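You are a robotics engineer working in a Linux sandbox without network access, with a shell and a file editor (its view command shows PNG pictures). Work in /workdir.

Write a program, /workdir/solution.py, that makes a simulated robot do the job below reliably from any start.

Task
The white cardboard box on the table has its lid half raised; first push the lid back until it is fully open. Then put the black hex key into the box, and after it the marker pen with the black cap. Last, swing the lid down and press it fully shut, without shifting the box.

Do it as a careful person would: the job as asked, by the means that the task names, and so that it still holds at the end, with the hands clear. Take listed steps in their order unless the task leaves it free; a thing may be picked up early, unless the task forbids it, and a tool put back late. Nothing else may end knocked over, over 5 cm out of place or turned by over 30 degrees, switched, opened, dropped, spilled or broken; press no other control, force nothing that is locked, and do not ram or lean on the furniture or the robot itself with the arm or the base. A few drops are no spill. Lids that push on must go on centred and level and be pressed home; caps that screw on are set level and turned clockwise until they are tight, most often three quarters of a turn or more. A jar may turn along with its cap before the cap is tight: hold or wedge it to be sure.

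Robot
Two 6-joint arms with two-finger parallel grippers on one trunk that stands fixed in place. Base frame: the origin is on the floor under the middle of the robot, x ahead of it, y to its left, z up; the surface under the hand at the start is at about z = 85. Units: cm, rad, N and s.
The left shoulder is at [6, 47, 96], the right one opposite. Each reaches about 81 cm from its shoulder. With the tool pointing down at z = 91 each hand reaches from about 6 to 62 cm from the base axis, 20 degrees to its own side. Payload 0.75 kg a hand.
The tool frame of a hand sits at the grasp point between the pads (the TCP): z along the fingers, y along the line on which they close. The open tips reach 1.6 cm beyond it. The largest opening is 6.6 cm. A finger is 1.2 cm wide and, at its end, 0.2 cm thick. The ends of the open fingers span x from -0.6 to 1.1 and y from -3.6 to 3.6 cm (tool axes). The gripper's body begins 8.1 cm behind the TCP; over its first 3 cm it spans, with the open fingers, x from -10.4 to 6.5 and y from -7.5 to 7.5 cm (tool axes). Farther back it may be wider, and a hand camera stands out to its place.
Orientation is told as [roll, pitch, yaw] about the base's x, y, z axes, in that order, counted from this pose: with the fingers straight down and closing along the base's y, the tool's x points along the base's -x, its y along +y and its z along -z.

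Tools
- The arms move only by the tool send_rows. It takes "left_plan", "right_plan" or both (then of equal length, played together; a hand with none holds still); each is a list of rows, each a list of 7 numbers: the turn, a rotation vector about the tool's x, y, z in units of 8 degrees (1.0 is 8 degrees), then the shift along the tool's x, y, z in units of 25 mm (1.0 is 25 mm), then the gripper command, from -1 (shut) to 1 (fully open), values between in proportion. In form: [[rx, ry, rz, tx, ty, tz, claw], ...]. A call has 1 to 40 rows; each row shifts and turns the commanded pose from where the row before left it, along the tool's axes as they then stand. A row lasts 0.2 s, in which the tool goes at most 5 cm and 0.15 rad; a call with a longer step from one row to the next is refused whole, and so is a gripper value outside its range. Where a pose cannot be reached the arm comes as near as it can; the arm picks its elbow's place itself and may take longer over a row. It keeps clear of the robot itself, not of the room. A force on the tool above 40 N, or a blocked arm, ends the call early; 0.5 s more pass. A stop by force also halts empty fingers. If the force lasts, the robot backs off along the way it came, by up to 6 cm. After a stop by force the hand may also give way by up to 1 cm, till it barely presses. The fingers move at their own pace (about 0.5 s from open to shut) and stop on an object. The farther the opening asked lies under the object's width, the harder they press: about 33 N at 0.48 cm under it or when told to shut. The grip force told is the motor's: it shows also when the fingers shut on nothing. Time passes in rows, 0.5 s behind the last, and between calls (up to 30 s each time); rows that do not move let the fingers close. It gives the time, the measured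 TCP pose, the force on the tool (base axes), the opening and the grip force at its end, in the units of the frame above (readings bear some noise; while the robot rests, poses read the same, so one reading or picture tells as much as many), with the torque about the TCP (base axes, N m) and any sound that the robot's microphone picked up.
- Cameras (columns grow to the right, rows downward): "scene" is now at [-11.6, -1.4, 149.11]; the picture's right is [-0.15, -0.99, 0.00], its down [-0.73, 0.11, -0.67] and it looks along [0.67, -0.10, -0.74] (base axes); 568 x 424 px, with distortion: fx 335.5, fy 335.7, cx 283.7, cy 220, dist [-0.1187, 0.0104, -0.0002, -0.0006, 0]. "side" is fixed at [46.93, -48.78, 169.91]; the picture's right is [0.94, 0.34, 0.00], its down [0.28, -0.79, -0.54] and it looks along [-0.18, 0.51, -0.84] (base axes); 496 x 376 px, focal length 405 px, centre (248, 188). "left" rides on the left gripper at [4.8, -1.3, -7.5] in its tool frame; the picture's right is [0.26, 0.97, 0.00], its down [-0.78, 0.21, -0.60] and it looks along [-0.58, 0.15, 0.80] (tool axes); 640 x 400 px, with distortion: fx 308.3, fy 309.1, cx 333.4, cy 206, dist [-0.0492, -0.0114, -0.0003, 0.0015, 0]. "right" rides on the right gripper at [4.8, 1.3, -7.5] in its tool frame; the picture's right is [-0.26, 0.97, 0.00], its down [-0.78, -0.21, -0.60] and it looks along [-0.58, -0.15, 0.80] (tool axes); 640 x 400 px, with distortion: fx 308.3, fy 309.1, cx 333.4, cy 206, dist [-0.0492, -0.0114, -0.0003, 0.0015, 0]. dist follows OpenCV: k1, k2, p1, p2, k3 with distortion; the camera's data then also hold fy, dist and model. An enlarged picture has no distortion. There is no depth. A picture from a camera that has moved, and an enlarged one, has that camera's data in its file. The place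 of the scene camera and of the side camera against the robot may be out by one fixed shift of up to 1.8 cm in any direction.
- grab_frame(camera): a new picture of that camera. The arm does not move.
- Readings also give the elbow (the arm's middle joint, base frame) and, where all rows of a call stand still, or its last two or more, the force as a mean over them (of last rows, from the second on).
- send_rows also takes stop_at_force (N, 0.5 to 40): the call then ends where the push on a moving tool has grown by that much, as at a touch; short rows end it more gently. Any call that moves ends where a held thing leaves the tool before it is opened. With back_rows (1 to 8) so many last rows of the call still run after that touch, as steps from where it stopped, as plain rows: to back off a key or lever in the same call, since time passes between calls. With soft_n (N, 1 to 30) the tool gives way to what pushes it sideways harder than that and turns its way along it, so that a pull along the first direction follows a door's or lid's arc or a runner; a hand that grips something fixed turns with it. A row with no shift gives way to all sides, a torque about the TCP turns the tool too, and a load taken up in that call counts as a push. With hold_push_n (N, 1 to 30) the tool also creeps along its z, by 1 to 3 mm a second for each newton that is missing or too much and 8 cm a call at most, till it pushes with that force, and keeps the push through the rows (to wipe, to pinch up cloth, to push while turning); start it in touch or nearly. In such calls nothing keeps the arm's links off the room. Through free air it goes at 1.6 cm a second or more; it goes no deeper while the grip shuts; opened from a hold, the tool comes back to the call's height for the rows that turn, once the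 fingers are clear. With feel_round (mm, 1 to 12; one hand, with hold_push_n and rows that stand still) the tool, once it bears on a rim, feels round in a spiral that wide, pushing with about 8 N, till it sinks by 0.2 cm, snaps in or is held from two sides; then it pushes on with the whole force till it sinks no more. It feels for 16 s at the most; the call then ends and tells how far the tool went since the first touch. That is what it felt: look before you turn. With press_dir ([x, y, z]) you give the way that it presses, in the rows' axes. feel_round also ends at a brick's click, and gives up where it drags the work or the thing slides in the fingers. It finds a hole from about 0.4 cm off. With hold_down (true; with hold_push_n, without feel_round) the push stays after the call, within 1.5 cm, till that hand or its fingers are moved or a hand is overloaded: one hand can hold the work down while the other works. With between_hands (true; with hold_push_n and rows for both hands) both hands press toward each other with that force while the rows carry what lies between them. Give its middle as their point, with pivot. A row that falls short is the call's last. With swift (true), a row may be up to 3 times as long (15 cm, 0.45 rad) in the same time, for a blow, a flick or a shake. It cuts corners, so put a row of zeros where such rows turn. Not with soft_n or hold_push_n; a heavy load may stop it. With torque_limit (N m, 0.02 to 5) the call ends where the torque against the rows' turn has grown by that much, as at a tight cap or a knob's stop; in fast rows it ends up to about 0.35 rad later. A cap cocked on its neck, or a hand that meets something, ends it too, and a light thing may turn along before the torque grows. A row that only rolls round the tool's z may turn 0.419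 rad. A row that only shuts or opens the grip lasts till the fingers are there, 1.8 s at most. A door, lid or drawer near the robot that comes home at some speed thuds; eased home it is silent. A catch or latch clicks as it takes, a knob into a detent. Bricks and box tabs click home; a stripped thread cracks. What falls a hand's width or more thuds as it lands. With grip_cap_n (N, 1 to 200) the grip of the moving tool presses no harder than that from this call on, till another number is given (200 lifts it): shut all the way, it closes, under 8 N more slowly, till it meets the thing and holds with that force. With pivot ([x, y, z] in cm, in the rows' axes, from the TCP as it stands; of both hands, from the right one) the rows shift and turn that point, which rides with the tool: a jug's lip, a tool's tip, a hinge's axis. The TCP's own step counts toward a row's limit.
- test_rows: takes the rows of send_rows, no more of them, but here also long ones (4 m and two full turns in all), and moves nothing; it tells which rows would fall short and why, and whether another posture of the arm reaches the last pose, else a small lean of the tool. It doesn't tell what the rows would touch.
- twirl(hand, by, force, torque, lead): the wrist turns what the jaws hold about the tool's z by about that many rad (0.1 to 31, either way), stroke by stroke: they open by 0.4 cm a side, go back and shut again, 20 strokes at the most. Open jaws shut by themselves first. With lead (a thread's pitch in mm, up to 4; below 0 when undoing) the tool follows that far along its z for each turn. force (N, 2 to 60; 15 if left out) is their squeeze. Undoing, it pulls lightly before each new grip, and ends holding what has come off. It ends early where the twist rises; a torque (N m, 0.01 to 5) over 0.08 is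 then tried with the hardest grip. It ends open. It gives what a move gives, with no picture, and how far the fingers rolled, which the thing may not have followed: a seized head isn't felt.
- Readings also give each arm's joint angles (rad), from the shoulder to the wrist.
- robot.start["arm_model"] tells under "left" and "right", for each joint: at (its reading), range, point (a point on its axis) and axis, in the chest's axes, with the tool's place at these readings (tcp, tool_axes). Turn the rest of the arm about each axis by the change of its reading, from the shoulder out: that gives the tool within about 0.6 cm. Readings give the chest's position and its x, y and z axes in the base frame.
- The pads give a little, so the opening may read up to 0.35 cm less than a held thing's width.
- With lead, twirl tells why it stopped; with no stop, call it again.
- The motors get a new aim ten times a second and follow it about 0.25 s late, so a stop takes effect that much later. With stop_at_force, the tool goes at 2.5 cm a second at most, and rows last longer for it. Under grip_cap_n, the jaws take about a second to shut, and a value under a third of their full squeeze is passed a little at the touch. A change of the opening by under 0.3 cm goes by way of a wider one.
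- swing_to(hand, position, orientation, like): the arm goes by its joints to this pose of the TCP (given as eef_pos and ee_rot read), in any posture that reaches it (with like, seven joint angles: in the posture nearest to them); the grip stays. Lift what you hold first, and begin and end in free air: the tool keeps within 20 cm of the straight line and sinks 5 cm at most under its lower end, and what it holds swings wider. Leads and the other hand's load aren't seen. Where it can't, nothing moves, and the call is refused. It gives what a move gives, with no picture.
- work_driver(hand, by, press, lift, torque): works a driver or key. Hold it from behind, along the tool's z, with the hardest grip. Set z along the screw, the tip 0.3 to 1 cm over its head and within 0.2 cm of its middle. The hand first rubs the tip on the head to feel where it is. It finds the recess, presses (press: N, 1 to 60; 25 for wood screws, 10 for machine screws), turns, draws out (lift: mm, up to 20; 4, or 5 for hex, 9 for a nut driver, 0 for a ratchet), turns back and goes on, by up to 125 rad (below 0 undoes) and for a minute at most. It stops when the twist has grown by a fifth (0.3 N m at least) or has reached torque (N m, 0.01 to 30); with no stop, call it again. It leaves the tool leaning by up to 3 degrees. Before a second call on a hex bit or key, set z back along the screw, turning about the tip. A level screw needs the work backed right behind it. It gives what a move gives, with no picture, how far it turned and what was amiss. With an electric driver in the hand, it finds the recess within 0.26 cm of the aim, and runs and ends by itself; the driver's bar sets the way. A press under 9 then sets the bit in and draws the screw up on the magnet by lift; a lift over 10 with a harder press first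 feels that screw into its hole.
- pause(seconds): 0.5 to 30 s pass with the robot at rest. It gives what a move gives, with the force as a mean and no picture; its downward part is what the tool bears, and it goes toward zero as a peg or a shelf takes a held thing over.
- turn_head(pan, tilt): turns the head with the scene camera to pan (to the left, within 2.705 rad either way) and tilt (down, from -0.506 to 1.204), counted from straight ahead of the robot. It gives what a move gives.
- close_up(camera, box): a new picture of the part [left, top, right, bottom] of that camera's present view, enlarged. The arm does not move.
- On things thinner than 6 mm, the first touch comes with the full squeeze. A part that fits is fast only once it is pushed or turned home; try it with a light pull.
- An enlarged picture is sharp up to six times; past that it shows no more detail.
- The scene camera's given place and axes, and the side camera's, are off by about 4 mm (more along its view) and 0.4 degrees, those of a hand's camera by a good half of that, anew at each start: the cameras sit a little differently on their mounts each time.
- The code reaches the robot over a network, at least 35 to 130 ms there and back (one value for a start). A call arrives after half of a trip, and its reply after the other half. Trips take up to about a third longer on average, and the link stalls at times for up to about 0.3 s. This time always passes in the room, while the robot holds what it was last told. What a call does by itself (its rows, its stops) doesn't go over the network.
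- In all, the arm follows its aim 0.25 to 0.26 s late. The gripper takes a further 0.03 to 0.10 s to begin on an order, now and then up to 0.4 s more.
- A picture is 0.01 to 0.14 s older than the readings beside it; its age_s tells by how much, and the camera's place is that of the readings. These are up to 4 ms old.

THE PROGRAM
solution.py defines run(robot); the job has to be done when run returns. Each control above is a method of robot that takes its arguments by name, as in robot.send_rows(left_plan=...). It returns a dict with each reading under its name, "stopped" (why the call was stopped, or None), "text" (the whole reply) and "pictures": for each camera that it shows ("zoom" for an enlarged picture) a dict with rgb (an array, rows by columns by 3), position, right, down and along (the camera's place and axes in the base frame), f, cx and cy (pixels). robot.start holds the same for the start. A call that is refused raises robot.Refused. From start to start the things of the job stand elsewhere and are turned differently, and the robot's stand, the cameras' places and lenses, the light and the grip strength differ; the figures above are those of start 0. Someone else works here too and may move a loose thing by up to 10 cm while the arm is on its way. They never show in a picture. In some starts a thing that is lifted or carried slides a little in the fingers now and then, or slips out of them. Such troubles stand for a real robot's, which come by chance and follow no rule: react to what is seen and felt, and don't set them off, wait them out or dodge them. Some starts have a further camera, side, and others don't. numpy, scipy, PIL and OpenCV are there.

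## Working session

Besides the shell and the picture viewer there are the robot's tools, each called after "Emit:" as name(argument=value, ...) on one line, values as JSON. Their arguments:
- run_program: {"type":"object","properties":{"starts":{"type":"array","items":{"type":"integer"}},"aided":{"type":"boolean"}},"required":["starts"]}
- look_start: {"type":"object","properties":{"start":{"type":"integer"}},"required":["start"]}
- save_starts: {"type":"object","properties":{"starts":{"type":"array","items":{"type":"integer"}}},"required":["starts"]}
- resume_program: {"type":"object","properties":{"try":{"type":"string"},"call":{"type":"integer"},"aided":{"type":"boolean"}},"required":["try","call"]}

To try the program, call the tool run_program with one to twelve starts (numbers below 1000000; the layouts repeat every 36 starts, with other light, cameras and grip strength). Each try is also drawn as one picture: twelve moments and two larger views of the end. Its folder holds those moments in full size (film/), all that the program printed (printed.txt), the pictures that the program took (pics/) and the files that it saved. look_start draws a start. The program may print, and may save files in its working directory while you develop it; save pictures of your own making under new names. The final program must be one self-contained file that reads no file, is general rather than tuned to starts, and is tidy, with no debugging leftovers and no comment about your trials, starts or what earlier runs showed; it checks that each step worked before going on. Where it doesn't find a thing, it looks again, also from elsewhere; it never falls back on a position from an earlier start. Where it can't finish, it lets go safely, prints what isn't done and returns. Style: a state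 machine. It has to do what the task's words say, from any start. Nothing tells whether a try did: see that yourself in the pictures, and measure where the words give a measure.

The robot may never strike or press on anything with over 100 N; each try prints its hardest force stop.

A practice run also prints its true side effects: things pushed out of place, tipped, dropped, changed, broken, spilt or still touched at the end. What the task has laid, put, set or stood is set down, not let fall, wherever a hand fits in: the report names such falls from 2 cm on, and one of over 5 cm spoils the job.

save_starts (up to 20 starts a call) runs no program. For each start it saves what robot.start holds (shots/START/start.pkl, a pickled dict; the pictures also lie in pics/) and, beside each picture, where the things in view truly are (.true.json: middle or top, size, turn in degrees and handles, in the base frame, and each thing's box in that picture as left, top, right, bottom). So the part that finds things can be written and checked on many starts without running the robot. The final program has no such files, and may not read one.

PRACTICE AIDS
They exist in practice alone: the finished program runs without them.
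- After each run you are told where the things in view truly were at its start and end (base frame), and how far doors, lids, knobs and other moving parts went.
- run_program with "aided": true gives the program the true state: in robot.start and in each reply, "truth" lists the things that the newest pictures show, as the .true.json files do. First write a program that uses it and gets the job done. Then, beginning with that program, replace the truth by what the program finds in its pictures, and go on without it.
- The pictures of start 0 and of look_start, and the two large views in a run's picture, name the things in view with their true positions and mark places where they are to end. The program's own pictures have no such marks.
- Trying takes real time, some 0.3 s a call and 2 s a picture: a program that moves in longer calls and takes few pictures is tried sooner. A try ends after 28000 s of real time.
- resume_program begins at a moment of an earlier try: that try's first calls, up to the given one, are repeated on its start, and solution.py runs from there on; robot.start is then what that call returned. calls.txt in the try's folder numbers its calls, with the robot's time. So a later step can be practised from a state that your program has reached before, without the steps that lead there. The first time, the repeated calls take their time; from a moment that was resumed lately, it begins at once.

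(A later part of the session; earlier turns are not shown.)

```bash
cd /workdir && ls && wc -l src/*.py && cat src/k_job.py
```

```text
build.py
cal.pkl
dev.py
devtail.py
e1.txt
e2.txt
lg.sh
mont.py
mv.sh
o1.txt
o2.txt
old
par.sh
pics
probe.py
runs
shots
solution.py
src
start0
t1.py
t10.py
t11.py
t12.py
t13.py
t14.py
t15.py
t16.py
t17.py
t2.py
t3.py
t4.py
t5.py
t6.py
t7.py
t8.py
t9.py
tab.py
v
  125 src/a_head.py
   94 src/b_view.py
  122 src/c_box.py
  233 src/d_fit.py
  133 src/e_things.py
   89 src/f_bench.py
  249 src/g_arm.py
  316 src/h_plan.py
  442 src/k_job.py
 1803 total
# ---------------------------------------------------------------- the scene camera

class Lookout:
    """The camera on the head, with a correction of its tilt and height once the box has shown what they are."""

    def __init__(self, robot):
        self.robot, self.change, self.view = robot, None, None
        self.least_likeness = {KEY: 0.76, PEN: 0.76}

    def face(self, pan):
        self.robot.turn_head(pan=pan, tilt=0.8)
        self.change = None

    def _corrected(self, picture):
        view = View(picture)
        return view if self.change is None else view.moved(self.change, view.position)

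    def picture(self):
        self.view = self._corrected(self.robot.grab_frame(camera="scene")["pictures"]["scene"])
        return self.view

    def close_up(self, points, margin):
        window = self.view.window(points, margin)
        if window is None:
            raise Trouble("that place is out of the scene camera's sight")
        return self._corrected(self.robot.close_up(camera="scene", box=window)["pictures"]["zoom"])

    def measure_box(self, rough, expected_lid):
        """The box from a close-up, or None if that does not bear out the rough guess."""
        def rating(fit):
            return fit.rating() + 0.5 * fit.quality + 0.03 * (abs(fit.box.lid - expected_lid) < 0.15)

        guesses = [rough]
        for lid in (expected_lid, rough.twin_lid(self.view.position)):
            if lid < Box.OPEN + 0.15 and all(abs(lid - box.lid) > 0.15 for box in guesses):
                guesses.append(rough.with_lid(lid))
        evidence = Evidence(self.close_up(np.vstack([box.to_world(box.outline(3.0)[0]) for box in guesses]), 20), rough)
        sigma = [0.6, 0.6, 0.03, 0.06] + ([0.006, 0.006, 0.006, 0, 0, 0.7] if self.change is None else [0] * 6)
        fit = max((Fit(evidence, box, sigma).search((4, 2), 400).polished(25) for box in guesses), key=rating)
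        self.fit = fit
        if fit.quality < 0.4:
            return None
        if self.change is None:
            self.change = fit.change[4:]
            self.view = self.view.moved(self.change, self.view.position)
        return fit.box

    def find(self, kind, bench):
        """The thing, sought all over the table and confirmed in a close-up, or None."""
        tried, best, least = np.zeros_like(self.view.valid), None, self.least_likeness[kind]
        for _ in range(3):
            rough = least < 0.93 and find_thing(kind, self.view, tried, bench, np.array([bench.front + 30, -14]), 48, 0.5)
            if not rough:
                break
            middle = rough.frame.position
            view = self.close_up(middle + 14 * heading(np.arange(8) * np.pi / 4), 4)
            best = find_thing(kind, view, ~view.valid, bench, middle, 18, least) or best
            least = least if best is None else best.likeness
            tried |= rough.cover(self.view, 0.8)
        return best

    def misled(self, thing):
        """Asks for a better likeness from now on, since a hand found nothing where this thing seemed to lie."""
        if thing.likeness < 0.88:
            self.least_likeness[thing.kind] = max(self.least_likeness[thing.kind], thing.likeness + 0.03)


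# ---------------------------------------------------------------- the job

State = Enum("State", "START SURVEY SEARCH OPEN RAISE FETCH SET_DOWN CLOSE RECOVER FINISH END")


class Job:
    """The state machine. SURVEY checks what has been achieved and picks the next action; actions return to it."""

    ORDER = (KEY, PEN)
    FULLY_OPEN = Box.OPEN - np.radians(5)
    TRIES = {State.SURVEY: 50, State.SEARCH: 6, State.OPEN: 8, State.RAISE: 3, State.FETCH: 16, State.SET_DOWN: 18,
             State.CLOSE: 9, State.RECOVER: 18}

    def __init__(self, robot):
        self.robot, self.lookout = robot, Lookout(robot)
        self.arms = [Arm(robot, name) for name in ("left", "right")]
        self.bench, self.kind, self.carry, self.holder = None, None, None, None
        self.opened, self.stowed, self.pressed_at, self.shut = False, [], [], False
        self.ready, self.hints, self.tries, self.trust_box = set(), {}, Counter(), False

    def run(self):
        steps = {State.START: self.start, State.SURVEY: self.survey, State.SEARCH: self.search,
                 State.OPEN: self.open_lid, State.RAISE: self.raise_lid, State.FETCH: self.fetch,
                 State.SET_DOWN: self.set_down, State.CLOSE: self.close_lid, State.RECOVER: self.recover,
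                 State.FINISH: self.finish}
        state = State.START
        while state is not State.END:
            self.tries[state] += 1
            if self.tries[state] > self.TRIES.get(state, 1):
                print(f"Giving up after too many tries at {state.name}.")
                state = State.FINISH
            try:
                state = steps[state]()
            except (Trouble, self.robot.Refused) as trouble:
                print(f"{state.name}: {trouble}")
                state = State.RECOVER

    # ---- moving about

    def travel(self, arm, goal, must=False):
        """Takes a hand to a pose by a clear way. If it must, it goes back along its trail until there is one."""
        route, gaps, cost = plan_route(self.bench, arm, goal, 1)
        if cost > 2.5:
            route, gaps, cost = plan_route(self.bench, arm, goal, 4)
        if cost >= IMPOSSIBLE / 2:
            if not must or len(arm.trail) < 2:
                raise Trouble(f"no clear way for the {arm.name} hand")
            arm.retrace(len(arm.trail) - 1)
            return self.travel(arm, goal, must)
        arm.travelled = len(arm.trail)
        for waypoint, gap, pace in zip(route, gaps, (1.6, 2.8, 1.6)):
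            arm.follow(waypoint[None], pace=np.clip(0.7 * gap, 0.9, pace), rows=3 if gap < 4 else 5)
            arm.travelled = len(arm.trail)

    def park(self, arms):
        for arm in arms:
            if apart(arm.pose, arm.parking) > 4:
                self.travel(arm, arm.parking, must=True)

    def look_at(self, arm, points, distance, like=None):
        """Takes the open hand to where its camera sees these points."""
        pose, cost = plan_look(self.bench, arm, points, distance, like)
        if cost >= IMPOSSIBLE:
            raise Trouble(f"the {arm.name} hand cannot get a view")
        self.park(other for other in self.arms if other is not arm)
        self.travel(arm, pose)
        arm.grip(WIDE)

    def look_for(self, arm, kind, middle, half, least):
        return find_thing(kind, arm.picture(), arm.behind_fingers(WIDE), self.bench, middle, half, least)

    def check_box(self):
        """Makes sure that the box still stands where it was surveyed."""
        box = self.bench.box
        fit = None if self.trust_box else find_box(self.lookout.picture(), box, [box.lid])
        if fit is not None and fit.box.apart(box) > 1.2:
            self.trust_box = True
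            raise Trouble("the box seems to have been moved")

    def calibrate(self, arm, like=None):
        """Measures the arm's error by looking at the box, from a pose like the one that it is to work in."""
        box = self.bench.box
        wanted = arm.looks + (1 if arm.looks or like is None else 2)
        for attempt in range(4):
            self.look_at(arm, box.to_world(box.outline(4.0)[0]), 27 + 3 * attempt, like if arm.looks else None)
            self.check_box()
            fit = Fit(Evidence(arm.picture(), box), box, [0, 0, 0, 0.03, *arm.uncertainty()], arm.frame.position)
            fit = fit.search().polished()
            self.fit = fit
            if fit.quality > 0.45 and fit.seen > 0.3:
                arm.learn(fit.change[4:], fit.covariance[4:, 4:])
            if arm.looks >= wanted:
                return
        raise Trouble(f"the {arm.name} camera does not show the box clearly")

    # ---- looking

    def start(self):
        """Parks the hands. One that is out beside the bench is drawn back round the bench's post first."""
        for arm in self.arms:
            pose, way = arm.pose, []
            outward = np.sign(arm.mount[1])
            if outward * (pose[1] - arm.mount[1]) > 5:
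                inside = arm.mount[1] + 11 * outward
                way = [np.r_[arm.mount[0] + 9, y, pose[2:]] for y in (outward * max(abs(pose[1]), abs(inside)), inside)]
            arm.follow(np.array(way + [arm.parking]), pace=2.5, rows=5)
            arm.trail = [arm.parking]
        self.lookout.face(-0.1)
        return State.SURVEY

    def locate_box(self):
        last = self.bench and self.bench.box
        lids = [Box.HALF_RAISED] if last is None else [last.lid]
        for pan in (None, -0.1, 0.35, -0.55):
            if pan is not None:
                self.lookout.face(pan)
                lids = np.radians([0, 40, 75, 110, 150])
            fit = find_box(self.lookout.picture(), last, lids)
            box = fit and self.lookout.measure_box(fit.box, Box.HALF_RAISED if last is None else last.lid)
            if box:
                self.trust_box &= last is not None and box.apart(last) < 1.0
                return box
        raise Trouble("the box is nowhere to be seen")

    def survey(self):
        self.park(self.arms)
        box, known = self.locate_box(), self.bench.things if self.bench else {}
        bench = Bench(box, self.lookout.view, {})
        for kind in (PEN, KEY):
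            if kind not in self.stowed:
                bench.note(kind, self.lookout.find(kind, bench) or known.get(kind))
        self.bench = Bench(box, bench.view, bench.things)
        return self.next_action()

    def next_action(self):
        bench = self.bench
        is_open = bench.box.lid > self.FULLY_OPEN
        self.opened |= is_open
        waiting = [kind for kind in self.ORDER if kind not in self.stowed]
        if not waiting:
            self.shut = self.lid_is_home()
            return State.FINISH if self.shut else State.CLOSE
        for self.kind in waiting[:1] if is_open else waiting:
            if self.kind not in bench.things:
                return State.SEARCH
            if not is_open and self.kind not in self.ready and self.must_move_first():
                return State.FETCH
        if not is_open:
            return State.OPEN
        if bench.in_box(bench.things[self.kind]):
            self.note(self.kind, bench.things[self.kind])
            return self.next_action()
        self.carry = self.plan(Box.OPEN)
        return State.RAISE if self.carry is None and self.plan(Box.UPRIGHT) else State.FETCH

    def lid_is_home(self):
        """Whether the lid lies flat, and either sank by its last few degrees under a press or withstood a second."""
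        lid = np.degrees(self.bench.box.lid)
        return lid < 3.3 and (len(self.pressed_at) > 1 or any(3 < before - lid < 9 for before in self.pressed_at))

    def note(self, kind, thing):
        self.bench.note(kind, thing)
        if thing is not None and self.bench.in_box(thing):
            print(f"The {kind.name} lies in the box.")
            self.stowed.append(kind)

    def plan(self, lid):
        """The best way to bring the present thing into the box; the more it has been moved, the more direct."""
        kind = self.kind
        return best_chain(self.bench, self.bench.things[kind], self.arms, lid, 0.3 + 0.3 * self.tries[kind] ** 2,
                          self.hints.get(kind, ()))

    def must_move_first(self):
        """Whether the open lid would be so much in the way of the present thing that it is better moved now."""
        later, box = self.plan(Box.OPEN), self.bench.box
        cost = np.inf if later is None else later.cost + 3 * box.under_open_lid(self.bench.things[self.kind].points).mean()
        self.carry = self.plan(box.lid) if cost > 3.2 else None
        if self.carry is not None and self.carry.cost < cost - 0.3:
            return True
        self.ready.add(self.kind)
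        return False

    def search(self):
        """Looks with the hands' cameras where the scene camera cannot, and then over the rest of the table."""
        bench, box = self.bench, self.bench.box
        places = bench.places[1::3, 1::3]
        hidden = grow(bench.behind_box, 3)[1::3, 1::3]
        near = np.min([length(places - arm.mount) for arm in self.arms], axis=0) < 74
        inside = box.outside(box.to_local(places)) < -0.5
        zones = [inside] if self.opened else []
        zones += [hidden & ~inside & near]
        zones += [bench.bare[1::3, 1::3] & near & (np.abs(places[..., 1] - y) < 14) for y in (-14, -40, 12)]
        for zone in zones:
            points = places[zone] + 0.4 * UP
            for _ in range(2):
                if len(points) < 6:
                    break
                arm = min(self.arms, key=lambda arm: plan_look(bench, arm, points, 30)[1])
                if not arm.looks:
                    self.calibrate(arm)
                self.look_at(arm, points, 30)
                thing = self.look_for(arm, self.kind, points.mean(axis=0), 32, 0.7 if zone is inside else 0.8)
                if thing is not None:
                    self.note(self.kind, thing)
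                    return State.SURVEY
                points = points[~sees(box, arm, arm.frame, points)]
        print(f"The {self.kind.name} was not found.")
        return State.RAISE if box.lid > self.FULLY_OPEN else State.SURVEY

    # ---- the lid

    def push_lid(self, ends):
        stroke = plan_stroke(self.bench, self.arms, ends)
        if stroke is None or stroke.cost >= IMPOSSIBLE:
            raise Trouble("no hand can get at the lid")
        arm, path = stroke.arm, stroke.path()
        self.stroke = stroke
        if not (stroke.pressing and arm.looks):
            self.calibrate(arm, path[len(path) // 2])
        arm.grip(stroke.opening)
        self.travel(arm, path[0])
        self.check_box()
        arm.settle(path[0], 0.4)
        arm.follow(path[1:2])
        if arm.settle(path[1]) > 0.8:
            raise Trouble(f"the {arm.name} hand does not get to the lid")
        self.bench.box = self.bench.box.with_lid(Box.OPEN if stroke.end == Box.TOPPLED else stroke.end)
        arm.follow(path[2:-2 - stroke.pressing], pace=0.5)
        if stroke.pressing:
            self.pressed_at.append(np.degrees(stroke.box.lid))
            arm.press_down(3.0 * len(self.pressed_at), 2.5)
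        arm.follow(path[-2:])
        self.trust_box = False
        return State.SURVEY

    def open_lid(self):
        """The lid runs on to its stop once it leans far enough back; a push against the stop would tip the box."""
        lid = self.bench.box.lid
        return self.push_lid([Box.TOPPLED, (lid + Box.TOPPLED) / 2] if lid < np.radians(120) else [Box.OPEN])

    def raise_lid(self):
        """Stands the lid up for the while, to get at a thing that has come to lie under it."""
        self.ready.discard(self.kind)
        return self.push_lid([Box.UPRIGHT])

    def close_lid(self):
        lid = np.degrees(self.bench.box.lid)
        ends = [65, 100, 125] if lid > 95 else [0, 35]
        return self.push_lid([np.radians(end) for end in ends if end == 0 or end < lid - 12])

    # ---- the key and the pen

    def fetch(self):
        bench, kind, carry = self.bench, self.kind, self.carry
        if carry is None:
            raise Trouble(f"no way found to carry the {kind.name}")
        arm, expected = carry.legs[0][0], bench.things[kind]
        if len(carry.legs) == 1 or not arm.looks:
            self.calibrate(arm, carry.put[0] if len(carry.legs) == 1 else None)
        self.look_at(arm, expected.surroundings(), 20, carry.pick[0])
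        thing = self.look_for(arm, kind, expected.frame.position, 20, 0.78)
        bench.note(kind, thing)
        if thing is None:
            self.lookout.misled(expected)
        if thing is None or length(thing.points - expected.points).max() > 3.5:
            raise Trouble(f"the {kind.name} is not where it was")
        carry = plan_carry(bench, thing, carry.legs, carry.numbers)
        if carry.cost >= IMPOSSIBLE:
            raise Trouble(f"the {kind.name} cannot be picked up as planned")
        arm.grip(approach_opening(kind))
        self.travel(arm, carry.pick[-1])
        self.carry = carry._replace(pick=self.line_up(arm, thing, carry))
        self.pick_up(arm, thing)
        return State.SET_DOWN

    def line_up(self, arm, thing, carry):
        """The poses of the pick, turned and moved sideways to where the hovering hand's camera shows the thing."""
        arm.settle(carry.pick[-1], 0.4)
        seen = find_again(thing, arm.picture(), arm.behind_fingers(approach_opening(thing.kind)), self.bench)
        if seen is None:
            raise Trouble(f"the {thing.kind.name} is no longer under the hand")
        before, now = (each.frame @ grip_frame(thing, carry.grip) for each in (thing, seen))
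        across = unit(now.axes[:, 1] * (1, 1, 0))
        return carry.pick + np.r_[across * (across @ (now.position - before.position)), wrap(seen.yaw - thing.yaw), 0, 0]

    def pick_up(self, arm, thing):
        kind, poses = thing.kind, self.carry.pick
        if not self.lower(arm, poses):
            raise Trouble(f"the {arm.name} hand does not get down to the table")
        arm.grip(release_opening(kind))
        arm.press_down(2.0, 1.0)
        arm.grip(0.0)
        if not max(0.1, 2 * kind.radius - 0.7) < arm.opening < 2 * kind.radius + 0.5:
            arm.grip(approach_opening(kind))
            raise Trouble(f"the fingers missed the {kind.name}")
        self.holder = arm
        self.bench.note(kind, None)
        arm.load = np.c_[grip_frame(thing, self.carry.grip).to_local(thing.core), np.full(len(thing.core), kind.radius)]
        arm.follow(poses[1:], pace=0.8)

    @staticmethod
    def lower(arm, poses):
        """Comes down along these poses (lowest first); tells whether a fingertip then rests lightly on the table."""
        arm.follow(poses[:0:-1], pace=0.8)
        if arm.settle(poses[1]) > 1.0:
            return False
        arm.follow((poses[:1] + poses[1:2]) / 2)
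        arm.press_down(2.0, 2.4)
        return abs(arm.height()) < 0.9

    def set_down(self):
        arm, kind, carry = self.holder, self.kind, self.carry
        poses, into_box = carry.put, len(carry.legs) == 1
        self.travel(arm, poses[-1])
        self.check_box()
        if arm.opening < 0.1:
            raise Trouble(f"the {kind.name} is no longer in the hand")
        arm.settle(poses[-1], 0.3)
        if into_box:
            arm.follow(poses[-2::-1])
        if not (arm.settle(poses[0], 0.4) < 1.0 if into_box else self.lower(arm, poses)):
            raise Trouble(f"the {arm.name} hand does not get down with the {kind.name}")
        self.let_go()
        self.bench.note(kind, carry.spot)
        arm.follow(poses[1:])
        self.trust_box = False
        if into_box:
            self.look_at(arm, carry.spot.surroundings(), 24, poses[0])
            self.note(kind, self.look_for(arm, kind, self.bench.box.origin, 14, 0.68))
        else:
            self.tries[kind] += 1
            self.hints[kind] = carry.numbers[-5:]
        return State.SURVEY

    def let_go(self):
        arm, self.holder = self.holder, None
        arm.load = arm.load[:0]
        arm.grip(release_opening(self.kind))

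    # ---- when things go wrong, and the end

    def recover(self):
        """Backs out of a step that has failed, and lays a thing that is still held back where it was taken from."""
        if self.bench is None:
            return State.SURVEY if self.tries[State.SURVEY] else State.FINISH
        if self.holder is not None and self.holder.opening < 0.1:
            self.let_go()
        for arm in self.arms:
            if len(arm.trail) > arm.travelled or apart(arm.pose, arm.trail[-1]) > 4:
                arm.retrace(arm.travelled)
        if self.holder is not None:
            arm, poses = self.holder, self.carry.pick
            self.travel(arm, poses[-1], must=True)
            self.lower(arm, poses)
            self.let_go()
            arm.follow(poses[1:])
        return State.SURVEY

    def finish(self):
        """Frees and clears the hands, and tells how far the job has got."""
        try:
            if self.bench is not None:
                self.recover()
                self.park(self.arms)
        except (Trouble, self.robot.Refused) as trouble:
            print(f"FINISH: {trouble}")
        missing = ["opening the lid"] * (not self.opened)
        missing += [f"putting the {kind.name} into the box" for kind in self.ORDER if kind not in self.stowed]
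        missing += ["pressing the lid shut"] * (not self.shut)
        print("Not done: " + ", ".join(missing) + "." if missing else "Done: key and pen are in the box, its lid is shut.")
        return State.END


def run(robot):
    Job(robot).run()
```

```bash
cd /workdir && cat src/g_arm.py src/h_plan.py
```

```text
# ---------------------------------------------------------------- the arms
#
# A tool pose is six numbers: the TCP, a yaw about the vertical, and then a lean of the fingers toward x and y.

POINTING_DOWN = np.diag([-1.0, 1.0, -1.0])
TIP = np.array([0.2, 0.0, 1.6])
WIDE = 6.6


def tool_frame(poses):
    leaning = rot(stack(poses[..., 5], -poses[..., 4], 0.0))
    return Frame(poses[..., :3], leaning @ about(UP, poses[..., 3]) @ POINTING_DOWN)


def shifted(poses, shift):
    return poses + np.concatenate([shift, np.zeros_like(shift)], axis=-1)


def apart(first, second):
    return length((first - second) * (1, 1, 1, 8, 15, 15))


def between(first, last, count):
    """Evenly spaced poses after the first, up to the last."""
    return first[..., None, :] + (np.arange(1, count + 1) / count)[:, None] * (last - first)[..., None, :]


def finger_balls(opening, side):
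    """Balls (x, y, z, radius) that fill one finger, in the tool frame."""
    # Sections along z: least and greatest x, inner and outer face from the pad's plane.
    sections = np.array([(-7.5, -2.1, 2.1, 0.5, 2.7), (-5.0, -2.85, 2.95, 0.45, 2.7),
                         (-3.3, -2.2, 2.4, 0.3, 2.4), (1.6, -0.35, 0.75, 0.0, 0.2)])
    balls = []
    for z in (1.48, 1.1, 0.6, 0.0, -0.7, -1.5, -2.4, -3.3, -4.2, -5.1, -6.5):
        low, high, inner, outer = (np.interp(z, sections[:, 0], sections[:, k]) for k in range(1, 5))
        radius = min((outer - inner) / 2, 0.7)
        for y in (inner + radius, outer - radius) if outer - inner > 1.6 else ((inner + outer) / 2,):
            for x in np.linspace(low + radius, high - radius, 2 if z > -1 else 3):
                balls.append((x, side * (opening / 2 + y), z, radius))
    return np.array(balls)


def body_balls():
    """Balls that fill the rail, the cameras and the wrist, in the tool frame."""
    rail = [(x, y, -8.5, 1.0) for x in (-1.3, 1.3) for y in np.linspace(-6.6, 6.6, 10)]
    cameras = [(5.2, y, -8.6, 1.25) for y in (-1.3, 1.3)] + [(3.2, 0, -8.7, 1.2), (-3.3, 0, -9.6, 1.4)]
    cameras += [(-5.3, 0, -11.5, 1.8), (-8.0, -0.8, -11.3, 2.5), (-8.0, 0.8, -11.3, 2.5), (-9.6, 0, -10.0, 1.2)]
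    wrist = [(0, y, -9.8, 1.6) for y in (-5.6, 5.6)] + [(-1.0, 0, -11.8, 2.8), (-0.5, 0, -15.5, 3.6), (0, 0, -19.5, 3.8)]
    return np.array(rail + cameras + wrist)


def hand_balls(opening):
    return np.vstack([finger_balls(opening, -1), finger_balls(opening, 1), body_balls()])


class Reach:
    """The geometry of an arm with its elbow up."""

    def __init__(self, model, chest):
        points = np.array(model["point"]) + chest
        self.shoulder = points[1]
        self.upper, self.fore = length(points[3] - points[1]), length(points[5] - points[3])
        self.hand = length(np.array(model["tcp"]) + chest - points[5])
        self.range = np.array(model["range"])

    def bearing(self, positions):
        return np.arctan2(positions[..., 1] - self.shoulder[1], positions[..., 0] - self.shoulder[0])

    def poses(self, frame):
        """Frames as tool poses, with the yaw that the wrist would take."""
        fingers = frame.axes[..., 2]
        lean = unit(fingers[..., :2]) * np.arccos(np.clip(-fingers[..., 2:], -1, 1))
        upright = rot(stack(-lean[..., 1], lean[..., 0], 0.0)) @ frame.axes @ POINTING_DOWN
        bearing = self.bearing(frame.position - self.hand * fingers)
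        yaw = bearing + wrap(np.arctan2(upright[..., 1, 0], upright[..., 0, 0]) - bearing)
        return np.concatenate([frame.position, yaw[..., None], lean], axis=-1)

    def raised(self, poses, rise, back, lean=0.0, aside=0.0, lean_aside=0.0):
        """Poses lifted, drawn toward the shoulder and leaned away from it, and the like to the side."""
        x, y, _ = np.moveaxis(heading(self.bearing(poses)), -1, 0)
        return poses + stack(-back * x - aside * y, -back * y + aside * x, rise, 0.0,
                             lean * x - lean_aside * y, lean * y + lean_aside * x)

    def joints(self, frame):
        """The wrist's place, the forearm's direction and the shoulder's level axis."""
        wrist = frame.position - self.hand * frame.axes[..., 2]
        span, bearing = wrist - self.shoulder, self.bearing(wrist)
        distance = length(span)
        cosine = (self.fore ** 2 + distance ** 2 - self.upper ** 2) / (2 * self.fore * distance)
        slope = np.arctan2(length(span[..., :2]), span[..., 2]) + np.arccos(np.clip(cosine, -1, 1))
        fore = np.sin(slope)[..., None] * heading(bearing) + np.cos(slope)[..., None] * UP
        return wrist, fore, heading(bearing + np.pi / 2)

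    def slack(self, frame):
        """Room left before the nearest limit, in cm of reach or like amounts of turn; negative is beyond it."""
        wrist, fore, side = self.joints(frame)
        span, fingers = wrist - self.shoulder, frame.axes[..., 2]
        bend, bend_axis = np.arccos(np.clip(dot(fore, fingers), -1, 1)), np.cross(fore, fingers)
        fore_roll = np.arctan2(dot(np.cross(side, bend_axis), fore), dot(side, bend_axis))
        tool_roll = np.arctan2(dot(bend_axis, frame.axes[..., 0]), dot(bend_axis, frame.axes[..., 1]))
        turns = [self.range[5, 1] - 0.03 - bend, bend - 0.3, 1.3 - np.abs(fore_roll),
                 self.range[6, 1] - 0.1 - np.abs(tool_roll)]
        stretch = np.minimum(self.upper + self.fore - 1.0 - length(span), length(span[..., :2]) - 12.0)
        return np.minimum(stretch, 20 * np.min(turns, axis=0))

    def filled(self, frame, balls):
        """Centres and radii of balls that ride on the tool, followed by some along the forearm."""
        wrist, fore, _ = self.joints(frame)
        steps = np.linspace(4.0, self.fore, 7)
        forearm = wrist[..., None, :] - steps[:, None] * fore[..., None, :]
        return np.concatenate([frame.to_world(balls[:, :3]), forearm], axis=-2), np.r_[balls[:, 3], np.full(7, 3.0)]

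    def levers(self, frame):
        """How the tool turns with each of the five joint axes, and shifts with the arm's mount (6 by 7)."""
        _, fore, side = self.joints(frame)
        fingers, levers = frame.axes[:, 2], np.zeros((6, 7))
        levers[:3, :5] = np.transpose([UP, side, fore, unit(np.cross(fore, fingers)), fingers])
        levers[3:5, 5:] = np.eye(2)
        return levers


class Arm:
    """Moves one arm along tool poses, steering by its readings and by what it has learnt about their error.

    The readings tell the TCP's place well, but for the shift of the scene camera's frame, and its turn less well.
    """

    ROW_TURN, ROW_SHIFT = np.radians(8), 2.5
    DOUBT = np.diag(np.array([0.02, 0.03, 0.03, 0.03, 0.025, 1.1, 1.1]) ** 2)
    SCATTER = np.diag(np.array([0.005, 0.005, 0.005, 0.15, 0.15, 0.4]) ** 2)

    def __init__(self, robot, name):
        self.robot, self.name = robot, name
        self.reach = Reach(robot.start["arm_model"][name], np.array(robot.start["chest position"]))
        self.mount = self.reach.shoulder
        self.offsets, self.doubt, self.looks = np.zeros(7), self.DOUBT, 0
        self.claw, self.load = 1.0, np.zeros((0, 4))
        self.trail, self.travelled = [], 1
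        self.read(robot.start)
        self.eye = View(robot.start["pictures"][name]).carried(self.reading.inverse())

    @functools.cache
    def behind_fingers(self, opening):
        """The part of the camera's picture that shows nothing but the fingers."""
        fingers = np.vstack([finger_balls(opening, -1), finger_balls(opening, 1)])
        masks = [self.eye.cover(finger[:, :3], finger[:, 3]) for finger in np.split(fingers, 2)]
        return np.any([shrink(grow(mask, 20), 12) for mask in masks], axis=0) | ~self.eye.valid

    def read(self, reply):
        axes = Rotation.from_euler("xyz", reply[self.name + "_ee_rot"]).as_matrix() @ POINTING_DOWN
        self.reading, self.opening = Frame(reply[self.name + "_eef_pos"], axes), reply[self.name + "_opening"]
        self.reply = reply

    @property
    def error(self):
        return self.reach.levers(self.reading) @ self.offsets

    @property
    def frame(self):
        error = self.error
        return Frame(self.reading.position + error[3:], rot(error[:3]) @ self.reading.axes)

    @property
    def pose(self):
        return self.reach.poses(self.frame)

    @property
    def parking(self):
        return np.r_[self.mount + (22, 0, 20), 0, 0, 0]

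    def balls(self):
        return np.vstack([hand_balls(self.opening), self.load])

    def uncertainty(self):
        """Standard deviations of the tool's turn and shift."""
        levers = self.reach.levers(self.frame)
        return np.sqrt(np.diag(levers @ (self.doubt + 0.06 * self.DOUBT) @ levers.T + self.SCATTER))

    def learn(self, change, covariance):
        """Takes in a turn and shift of the tool that a picture showed, as offsets of the joints and the mount."""
        levers = self.reach.levers(self.frame)
        doubt = self.doubt + 0.03 * self.DOUBT
        gain = doubt @ levers.T @ np.linalg.inv(levers @ doubt @ levers.T + 4 * covariance + self.SCATTER)
        self.offsets, self.doubt = self.offsets + gain @ change, doubt - gain @ levers @ doubt
        self.reach.shoulder = self.mount + self.error[3:]
        self.looks += 1

    def picture(self):
        picture = self.robot.grab_frame(camera=self.name)["pictures"][self.name]
        return View(picture).moved(self.error, self.reading.position)

    def send(self, rows, **options):
        rows = [[*map(float, row), self.claw] for row in rows]
        self.read(self.robot.send_rows(**{self.name + "_plan": rows}, **options))
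        if self.reply["stopped"]:
            raise Trouble(f"the {self.name} arm stopped: {self.reply['stopped']}")

    def rows_through(self, poses):
        """Rows that lead from where the tool is through these poses."""
        error, frames = self.error, tool_frame(np.vstack([self.pose, poses]))
        axes = rot(-error[:3]) @ frames.axes
        back = axes[:-1].swapaxes(-1, -2)
        turns = Rotation.from_matrix(back @ axes[1:]).as_rotvec()
        return np.c_[turns / self.ROW_TURN, apply(back, np.diff(frames.position, axis=0)) / self.ROW_SHIFT]

    @staticmethod
    def steps(first, last, pace):
        change = last - first
        turn = (abs(change[3]) + length(change[4:])) / min(0.13, 0.05 + 0.04 * pace)
        return between(first, last, max(1, int(np.ceil(max(length(change[:3]) / pace, turn)))))

    def follow(self, waypoints, pace=0.6, rows=3):
        """Goes through the waypoints at this many cm a row, making up for its lag every so many rows."""
        corners = np.vstack([self.pose, waypoints])
        path = np.vstack([self.steps(first, last, pace) for first, last in zip(corners, corners[1:])])
        for piece in np.array_split(path, int(np.ceil(len(path) / rows))):
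            self.send(self.rows_through(np.vstack([self.steps(self.pose, piece[0], 1.2 * pace), piece[1:]])))
            if length(self.pose[:3] - piece[-1, :3]) > 4.0:
                raise Trouble(f"the {self.name} arm fell short of its path")
        for pose in waypoints:
            been_there = [apart(pose, earlier) < 0.5 for earlier in self.trail] + [True]
            self.trail[been_there.index(True):] = [pose]

    def retrace(self, keep):
        """Goes back along the trail, its way from the parking place without loops, till so many waypoints are left."""
        self.follow(np.array(self.trail[min(keep, len(self.trail)) - 1:][::-1]), pace=0.8)

    def settle(self, pose, tolerance=0.2):
        """Nudges the tool onto a pose; gives how far off it stays."""
        for _ in range(4):
            miss = pose - self.pose
            if length(miss[:3]) < tolerance and length(miss[3:]) < 0.1 * tolerance + 0.01:
                break
            self.send(self.rows_through(self.steps(self.pose, pose, 0.8)))
        return length(pose[:3] - self.pose[:3])

    def grip(self, opening):
        self.claw = float(np.clip(2 * opening / WIDE - 1, -1, 1))
        if abs(opening - self.opening) > 0.15:
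            self.send(np.zeros((4, 6)))

    def press_down(self, force, seconds):
        """Creeps straight down until the tool bears with this force."""
        direction = [float(part) for part in -UP @ self.reading.axes]
        self.send(np.zeros((int(5 * seconds), 6)), hold_push_n=force, press_dir=direction)

    def height(self):
        """How far the lower fingertip is above the table."""
        return height_of(self.frame, hand_balls(self.opening))
# ---------------------------------------------------------------- planning: ways and looks

def reach_cost(arm, frames):
    return strain(arm.reach.slack(frames).min(axis=-1), 0.5, 5.0, 1.2)


def plan_route(bench, arm, goal, effort):
    """Three waypoints from where the hand is to a pose, the least gap on the way to each, and the route's cost."""
    start, balls = arm.pose, arm.balls()
    near_end = np.linspace(0.15, 1, 7)[:, None] ** 1.6

    def margins(poses):
        frames = tool_frame(poses)
        gaps = np.minimum(bench.room(*arm.reach.filled(frames, balls)), 0.5 * height_of(frames, balls))
        return gaps, arm.reach.slack(frames)

    def path_of(numbers):
        first, second = arm.reach.raised(start, *numbers.T[:5]), arm.reach.raised(goal, *numbers.T[5:])
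        return np.concatenate([start + near_end * (first - start)[:, None], between(first, second, count),
                               goal + near_end[-2::-1] * (second - goal)[:, None]], axis=1)

    def cost(numbers):
        path = path_of(numbers)
        gap, slack = margins(path)
        needed = np.minimum(*(min(0.6 * end, end - 0.3) + 0.08 * length(path[..., :3] - pose[:3])
                              for end, pose in zip(end_gaps, (start, goal))))
        spare = gap - np.minimum(needed, 1.8)
        # What slips from the fingers should fall on the table, and not far.
        risk = 0.1 * np.maximum(bench.front + 3 - path[..., 0], 0) + 0.02 * (path[..., 2] - TABLE)
        return (strain(spare.min(axis=1), 0.0, 2.0, 0.6) + 1.5 * np.exp(-0.5 * np.maximum(spare, 0)).mean(axis=1)
                + strain(slack.min(axis=1), least_slack, least_slack + 2, 0.5) + bool(arm.load.size) * risk.max(axis=1)
                + 0.012 * apart(path[:, 1:], path[:, :-1]).sum(axis=1))

    end_gaps, end_slacks = margins(np.array([start, goal]))
    least_slack = min(0.5, end_slacks.min() - 0.3)
    count = 6 + int(length(goal[:3] - start[:3]) / 2.5 + 4 * abs(goal[3] - start[3]))
    bounds = [(0, 24), (-4, 24), (-0.3, 0.6), (-12, 12), (-0.4, 0.4)] * 2
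    numbers, total = optimise(cost, bounds, 400 * effort, np.zeros(10), rounds=10)
    path = path_of(numbers[None])[0]
    gaps = [part.min() for part in np.split(margins(path)[0], [7, 7 + count])]
    return np.array([path[6], path[6 + count], goal]), gaps, total


def sees(box, arm, frames, points):
    """Which points the camera of the open hand sees from these frames."""
    hidden = arm.eye.lookup(arm.behind_fingers(WIDE), arm.eye.project(frames.to_local(points)), True)
    return ~hidden & ~box.hides(box.to_local(points), box.to_local(frames.to_world(arm.eye.position[None])))


def plan_look(bench, arm, points, distance, like=None):
    """A pose from which the open hand's camera sees most of these points, not unlike a given one, and its cost."""
    eye, middle = arm.eye, points.mean(axis=0)
    balls, bearing = hand_balls(WIDE), arm.reach.bearing(middle)
    turn, keep_turn = (np.array([bearing, 0, 0]), 0.05) if like is None else (like[3:], 0.35)

    def poses(numbers):
        turned = np.c_[np.zeros((len(numbers), 3)), numbers[:, :3]]
        spot = eye.position + numbers[:, 5:] * unit(eye.rays(numbers[:, 3:5]))
        return shifted(turned, middle - apply(tool_frame(turned).axes, spot))

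    def cost(numbers):
        frames = tool_frame(poses(numbers))
        seen, sight = sees(bench.box, arm, frames, points), unit(frames.to_world(eye.position[None])[:, 0] - middle)
        gap = np.minimum(bench.room(*arm.reach.filled(frames, balls)), height_of(frames, balls))
        return (4 * (1 - seen.mean(axis=1)) + 1.5 * (1 - sight[:, 2])
                + 0.8 * np.abs(numbers[:, 5] / distance - 1) + keep_turn * np.abs(numbers[:, 0] - turn[0])
                + 0.5 * length(numbers[:, 1:3] - turn[1:]) + reach_cost(arm, frames[:, None])
                + strain(gap, 2.5 if arm.looks else 4.5, 6.5, 0.4))

    bounds = [(bearing - 2.8, bearing + 2.8), (-1, 1), (-1, 1), (0.2 * eye.width, 0.8 * eye.width),
              (0.1 * eye.height, 0.8 * eye.height), (0.9 * distance, 55)]
    numbers, total = optimise(cost, bounds, 2000)
    return poses(numbers[None])[0], total


# ---------------------------------------------------------------- planning: the lid

class Stroke:
    """One push that swings the lid from one angle to another, with the shut fingers or one of the open ones.

    Its nine numbers: the tool's yaw and lean, the fingertip's place along and out from the hinge, and how much the
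    yaw, the lean and the latter change on the way.
    """

    STAND_OFF, DRAW_BACK = 1.6, 4.0

    def __init__(self, bench, arm, end, finger):
        self.bench, self.box, self.arm, self.end = bench, bench.box, arm, end
        self.pressing = end == 0
        self.start = max(self.box.lid, np.radians(12)) if self.pressing else self.box.lid
        self.side = 1 if end > self.start else -1
        self.opening = WIDE if finger else 0.0
        self.tip = TIP + finger * WIDE / 2 * LEFT
        self.pusher = np.vstack([finger_balls(self.opening, side) for side in (-1, 1) if side != -finger])
        self.balls = np.vstack([self.pusher, body_balls()] + ([finger_balls(WIDE, -finger)] if finger else []))
        bearing = arm.reach.bearing(self.box.origin)
        places = [(-4, 4), (9.2, 9.7)] if self.pressing else [(-8.6, 8.6), (5.5, 9.7)]
        bounds = [(bearing - 2.8, bearing + 2.8), (-1.1, 1.1), (-1.1, 1.1), *places,
                  (-0.6, 0.6), (-0.6, 0.6), (-0.6, 0.6), (0, 0) if self.pressing else (-2, 2)]
        self.numbers, self.cost = optimise(self._cost, bounds, 1600)

    def _touch(self, along, out, off):
        """How far the finger's balls must stand back from the lid to just touch it."""
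        radii = self.pusher[:, 3]
        beyond = np.maximum(np.abs(along) - Box.HALF_LENGTH, 0) ** 2 + np.maximum(out - Box.LID, 0) ** 2
        flap = Box.FLAP * (out > Box.LID - 0.6) * (self.side > 0)
        back = flap - self.side * off + np.sqrt(np.maximum(radii ** 2 - beyond, 0))
        return np.where(beyond < radii ** 2, back, -4.0).max(axis=-1)

    def _poses(self, numbers, count):
        """The poses from hovering before the push to hovering after it, their lid angles, and the contact's slant."""
        shares = np.linspace(0, 1, count)[:, None]
        lids = self.start + shares[:, 0] * (self.end - self.start)
        now = numbers[:, None, :5] + shares * np.insert(numbers[:, None, 5:], 3, 0, axis=-1)
        turned = np.concatenate([np.zeros(now.shape[:2] + (3,)), now[..., :3]], axis=-1)
        axes = tool_frame(turned).axes
        outward, inner = Box.lid_axes(lids)
        away = self.side * inner @ self.box.axes.T
        place = self.box.to_world(Box.HINGE + now[..., 3:4] * AHEAD + now[..., 4:] * outward) - apply(axes, self.tip)
        local = self.box.to_local(Frame(place, axes).to_world(self.pusher[:, :3])).astype(np.float32)
        along, out, off = self.box.from_lid(local, np.float32(lids[:, None]))
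        back = self._touch(along, out, off)
        slant = np.max([np.abs(self._touch(along + a, out + b, off) - back) for a, b in ((1, 0), (-1, 0), (0, 1), (0, -1))],
                       axis=(0, 2))
        pushing = shifted(turned, place + back[..., None] * away)
        ready = shifted(pushing[:, [0, -1]], self.STAND_OFF * away[[0, -1]])
        hover = shifted(ready, -self.DRAW_BACK * axes[:, [0, -1]][..., 2])
        poses = np.concatenate([hover[:, :1], ready[:, :1], pushing, ready[:, 1:], hover[:, 1:]], axis=1)
        return poses, np.pad(lids, 2, "edge"), slant

    def _cost(self, numbers):
        poses, lids, slant = self._poses(numbers, 3 + int(abs(self.end - self.start) / 0.3))
        frames = tool_frame(poses)
        to_lid, to_rest = self.bench.gaps(*self.arm.reach.filled(frames, self.balls), lids[:, None])
        to_lid[:, 1:-1, :len(self.pusher)] = np.inf
        to_rest[:, :, :len(self.pusher)] += 0.6 * self.pressing
        gap = np.minimum(np.minimum(to_lid, to_rest).min(axis=-1), height_of(frames, self.balls)).min(axis=-1)
        leverage = np.minimum(numbers[:, 4], numbers[:, 4] + numbers[:, 8])
        lean = length(poses[..., 4:])
        return (strain(gap, 0.9, 2.6) + strain(-slant, -1.3, 0.0, 1.5) + strain(leverage, 5.0, 10.0, 0.4)
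                + reach_cost(self.arm, frames) + 0.1 * length(numbers[:, 5:8]) + 0.15 * lean.max(axis=1) ** 2
                + self.pressing * (0.04 * np.abs(numbers[:, 3]) + 0.7 * lean[:, -1] ** 2))

    def path(self):
        return self._poses(self.numbers[None], 2 + int(abs(self.end - self.start) / 0.09))[0][0]


def plan_stroke(bench, arms, ends):
    """The best push toward the first of these lid angles, or if that is awkward toward a later one."""
    best = None
    for rank, end in enumerate(ends):
        for finger in (0,) if end == 0 else (0, 1, -1):
            for arm in arms:
                if length(bench.box.origin - arm.mount) < 86:
                    stroke = Stroke(bench, arm, end, finger)
                    stroke.cost += 0.35 * rank
                    best = stroke if best is None or stroke.cost < best.cost else best
            if best is not None and best.cost < 0.75 + 0.35 * rank:
                return best
    return best


# ---------------------------------------------------------------- planning: the key and the pen
#
# A grip is four numbers: how far along a handle, the tool's pitch and roll against it, and a choice of the handle
# and of which way round the hand is.

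def grip_bounds(kind):
    return [(0, 1), (-0.65, 0.65), (-kind.most_roll, kind.most_roll), (0, 2 * len(kind.handles) - 0.01)]


def grip_frame(thing, grips):
    """The tool's frame in the thing's, with a fingertip just down on the table."""
    share, pitch, roll, choice = np.moveaxis(grips, -1, 0)
    handle, radius = thing.kind.handles[choice.astype(int) // 2] * (1, thing.side, 1), thing.kind.radius
    along = handle[..., 1, :] - handle[..., 0, :]
    axes = (about(UP, np.arctan2(along[..., 1], along[..., 0])) @ about(AHEAD, roll) @ about(LEFT, pitch)
            @ about(UP, np.pi * np.floor(choice)) @ POINTING_DOWN)
    x, y, z = np.moveaxis(np.abs(axes[..., 2, :]), -1, 0)
    depth = TIP[2] - (radius - 0.55 * x - (radius + 0.2) * y) / z
    return Frame(handle[..., 0, :] + share[..., None] * along - apply(axes, stack(TIP[0], 0.0, depth)), axes)


def grip_cost(kind, grips):
    share, pitch, roll, choice = grips.T[:4]
    return 0.7 * (share - 0.7) ** 2 + 0.7 * (pitch / 0.65) ** 2 + 0.9 * (roll / kind.most_roll) ** 2 + choice // 2


def approach_opening(kind):
    return 2 * kind.radius + 2.0


def release_opening(kind):
    return 2 * kind.radius + 0.7


def handling(bench, arm, thing, lying, grip, hovering, opening, lid):
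    """A straight move between a hover and gripping the thing as it lies: its poses, and the hand's and thing's gaps."""
    down = arm.reach.poses(lying @ grip)
    poses = np.concatenate([down[:, None], between(down, arm.reach.raised(down, *hovering), 4)], axis=1)
    frames = tool_frame(poses)
    hand_gap = bench.room(*arm.reach.filled(frames, hand_balls(opening)), lid, thing.kind)
    carried = (frames @ grip.inverse()[:, None]).to_world(thing.core)
    return poses, frames, carried, hand_gap, bench.room(carried, thing.kind.radius, lid, thing.kind)


def table_move(bench, arm, thing, lying, grips, back, lid):
    """Picking the thing from the table or setting it down there: the poses from the table up, and the cost."""
    kind = thing.kind
    poses, frames, _, hand_gap, thing_gap = handling(bench, arm, thing, lying, grip_frame(thing, grips), (4.5, back),
                                                     approach_opening(kind), lid)
    squeeze = np.minimum(thing_gap.min(axis=1) - np.minimum(thing_gap[:, 0], 1.5), 0)
    return poses, (strain(hand_gap.min(axis=1), 0.4, 2.0) + reach_cost(arm, frames) + 0.02 * np.abs(back)
                   + strain(height_of(frames[:, 0], body_balls()), 1.5, 4.0) - squeeze)


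def box_move(bench, arm, thing, grips, numbers):
    """Setting the thing down in the open box: the poses from the floor up, where it comes to lie, and the cost."""
    kind, box = thing.kind, bench.box
    x, y, yaw, pitch, roll, lift, *hovering = numbers.T
    grip = grip_frame(thing, grips)
    axes = about(UP, box.yaw + yaw) @ about(AHEAD, roll) @ about(LEFT, pitch)
    resting = Frame(box.to_world(stack(x, y, Box.FLOOR)), axes)
    lowest = np.minimum(height_of(resting, np.c_[thing.core, np.full(len(thing.core), kind.radius)]),
                        height_of(resting @ grip, hand_balls(release_opening(kind))))
    rise = Box.FLOOR + lift - lowest
    poses, frames, carried, hand_gap, thing_gap = handling(bench, arm, thing, resting.shifted(rise[:, None] * UP), grip,
                                                           hovering, release_opening(kind), Box.OPEN)
    fall = carried[:, 0, :, 2].mean(axis=1) - TABLE - Box.FLOOR - kind.radius
    inside = -box.outside(box.to_local(carried[:, 0])).max(axis=1) - kind.radius
    over_rim = np.minimum(carried[:, -1, :, 2].min(axis=1) - TABLE - kind.radius,
                          height_of(frames[:, -1], hand_balls(0.0))) - Box.HEIGHT
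    cost = (0.3 * fall ** 2 + strain(-fall, -4.0, -3.0) + strain(hand_gap.min(axis=1), 0.45, 1.8, 1.3)
            + strain(np.minimum(thing_gap.min(axis=1), inside), 0.6, 2.8) + strain(over_rim, 1.2, 2.2, 0.2)
            + reach_cost(arm, frames) + 0.02 * np.abs(hovering[1]) + 0.4 * np.abs(hovering[2]) + 0.2 * np.abs(roll))
    return poses, resting, cost


Carry = namedtuple("Carry", "cost legs grip pick put spot numbers")
BACK = (-2.0, 4.0)


def plan_carry(bench, thing, legs, seed=()):
    """The first of the carries that take the thing into the box.

    Each leg is an arm and the lid's angle at the time. The last leg ends in the box; any before it end on the table,
    where the next leg's arm can pick the thing up. The numbers begin with this grip and end with that arm's.
    """
    kind, (arm, lid) = thing.kind, legs[0]

    def into_box(grips, numbers):
        put, resting, cost = box_move(bench, arm, thing, grips, numbers)
        return put, resting, cost, 0.0

    def onto_table(grips, numbers):
        (x, y, yaw, back), onward = numbers.T[:4], numbers[:, 4:]
        lying = Frame(stack(x, y, TABLE + kind.radius), about(UP, yaw))
        put, cost = table_move(bench, arm, thing, lying, grips, back, lid)
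        _, onward_cost = table_move(bench, legs[1][0], thing, lying, onward[:, :4], onward[:, 4], legs[1][1])
        points = lying.to_world(thing.core)
        bare = np.minimum(bench.bare_around(points, kind), bench.box.outside(bench.box.to_local(points)) - 1.0)
        cost = cost + strain(bare.min(axis=1) - kind.radius, 0.3, 3.5, 0.7)
        return put, lying, cost, onward_cost + 1.5 * grip_cost(kind, onward)

    def rate(numbers):
        grips = numbers[:, :4]
        pick, pick_cost = table_move(bench, arm, thing, thing.frame, grips, numbers[:, 4], lid)
        put, lying, cost, later = (onto_table if legs[1:] else into_box)(grips, numbers[:, 5:])
        return cost + pick_cost + grip_cost(kind, grips), later, pick, put, lying

    bounds = grip_bounds(kind) + [BACK]
    if legs[1:]:
        bounds += [(bench.front + 1, 62), (-35, 35), (-4.0, 4.0), BACK, *grip_bounds(kind), BACK]
    else:
        bounds += [(-4.5, 4.5), (-2.5, 2.5), (-np.pi / 2, 1.5 * np.pi), (-0.3, 0.3), (-0.5, 0.5), (0.5, 3.5),
                   (8.0, 13.0), (-2.0, 7.0), (-0.1, 0.4)]
    numbers, _ = optimise(lambda pool: sum(rate(pool)[:2]), bounds, 3200, seed, rounds=20)
    cost, _, pick, put, lying = rate(numbers[None])
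    spot = Thing(kind, *lying.position[0, :2], np.arctan2(*lying.axes[0, 1::-1, 0]), thing.side)
    return Carry(cost[0], legs, numbers[:4], pick[0], put[0], spot, numbers)


def plan_chain(bench, thing, legs, seed, budget):
    """The first carry, with the cost of all the legs; planning stops where the budget is spent."""
    carry = plan_carry(bench, thing, legs, seed)
    if carry.cost >= IMPOSSIBLE:
        return carry._replace(cost=np.inf)
    if len(legs) == 1 or carry.cost >= budget:
        return carry
    onward = plan_chain(bench, carry.spot, legs[1:], carry.numbers[-5:], budget - carry.cost)
    return carry._replace(cost=carry.cost + onward.cost)


def best_chain(bench, thing, arms, lid, detour, seed):
    """The best way into the box, or None. With the lid not yet open, it begins with a move on the table.

    Every stop on the table adds the detour to the cost.
    """
    def nearest_first(place, most):
        near = [arm for arm in arms if length(place - arm.mount) < most]
        return sorted(near, key=lambda arm: length(place - arm.mount))

    takers, pickers = nearest_first(bench.box.origin, 76), nearest_first(thing.frame.position, 78)
    chains = [[(arm, lid)] for arm in pickers if arm in takers and lid == Box.OPEN]
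    chains += [[(arm, lid), (taker, Box.OPEN)] for taker in takers for arm in pickers]
    chains += [[(arm, lid), (taker, lid), (taker, Box.OPEN)] for taker in takers[:1] for arm in pickers
               if arm is not taker and lid != Box.OPEN]
    best, least = None, np.inf
    for legs in chains:
        extra = detour * (len(legs) - 1)
        if least > extra + 0.7 * len(legs) + 0.5:
            carry = plan_chain(bench, thing, legs, seed, least - extra)
            if carry.cost + extra < least:
                least = carry.cost + extra
                best = carry._replace(cost=least)
    return best
```

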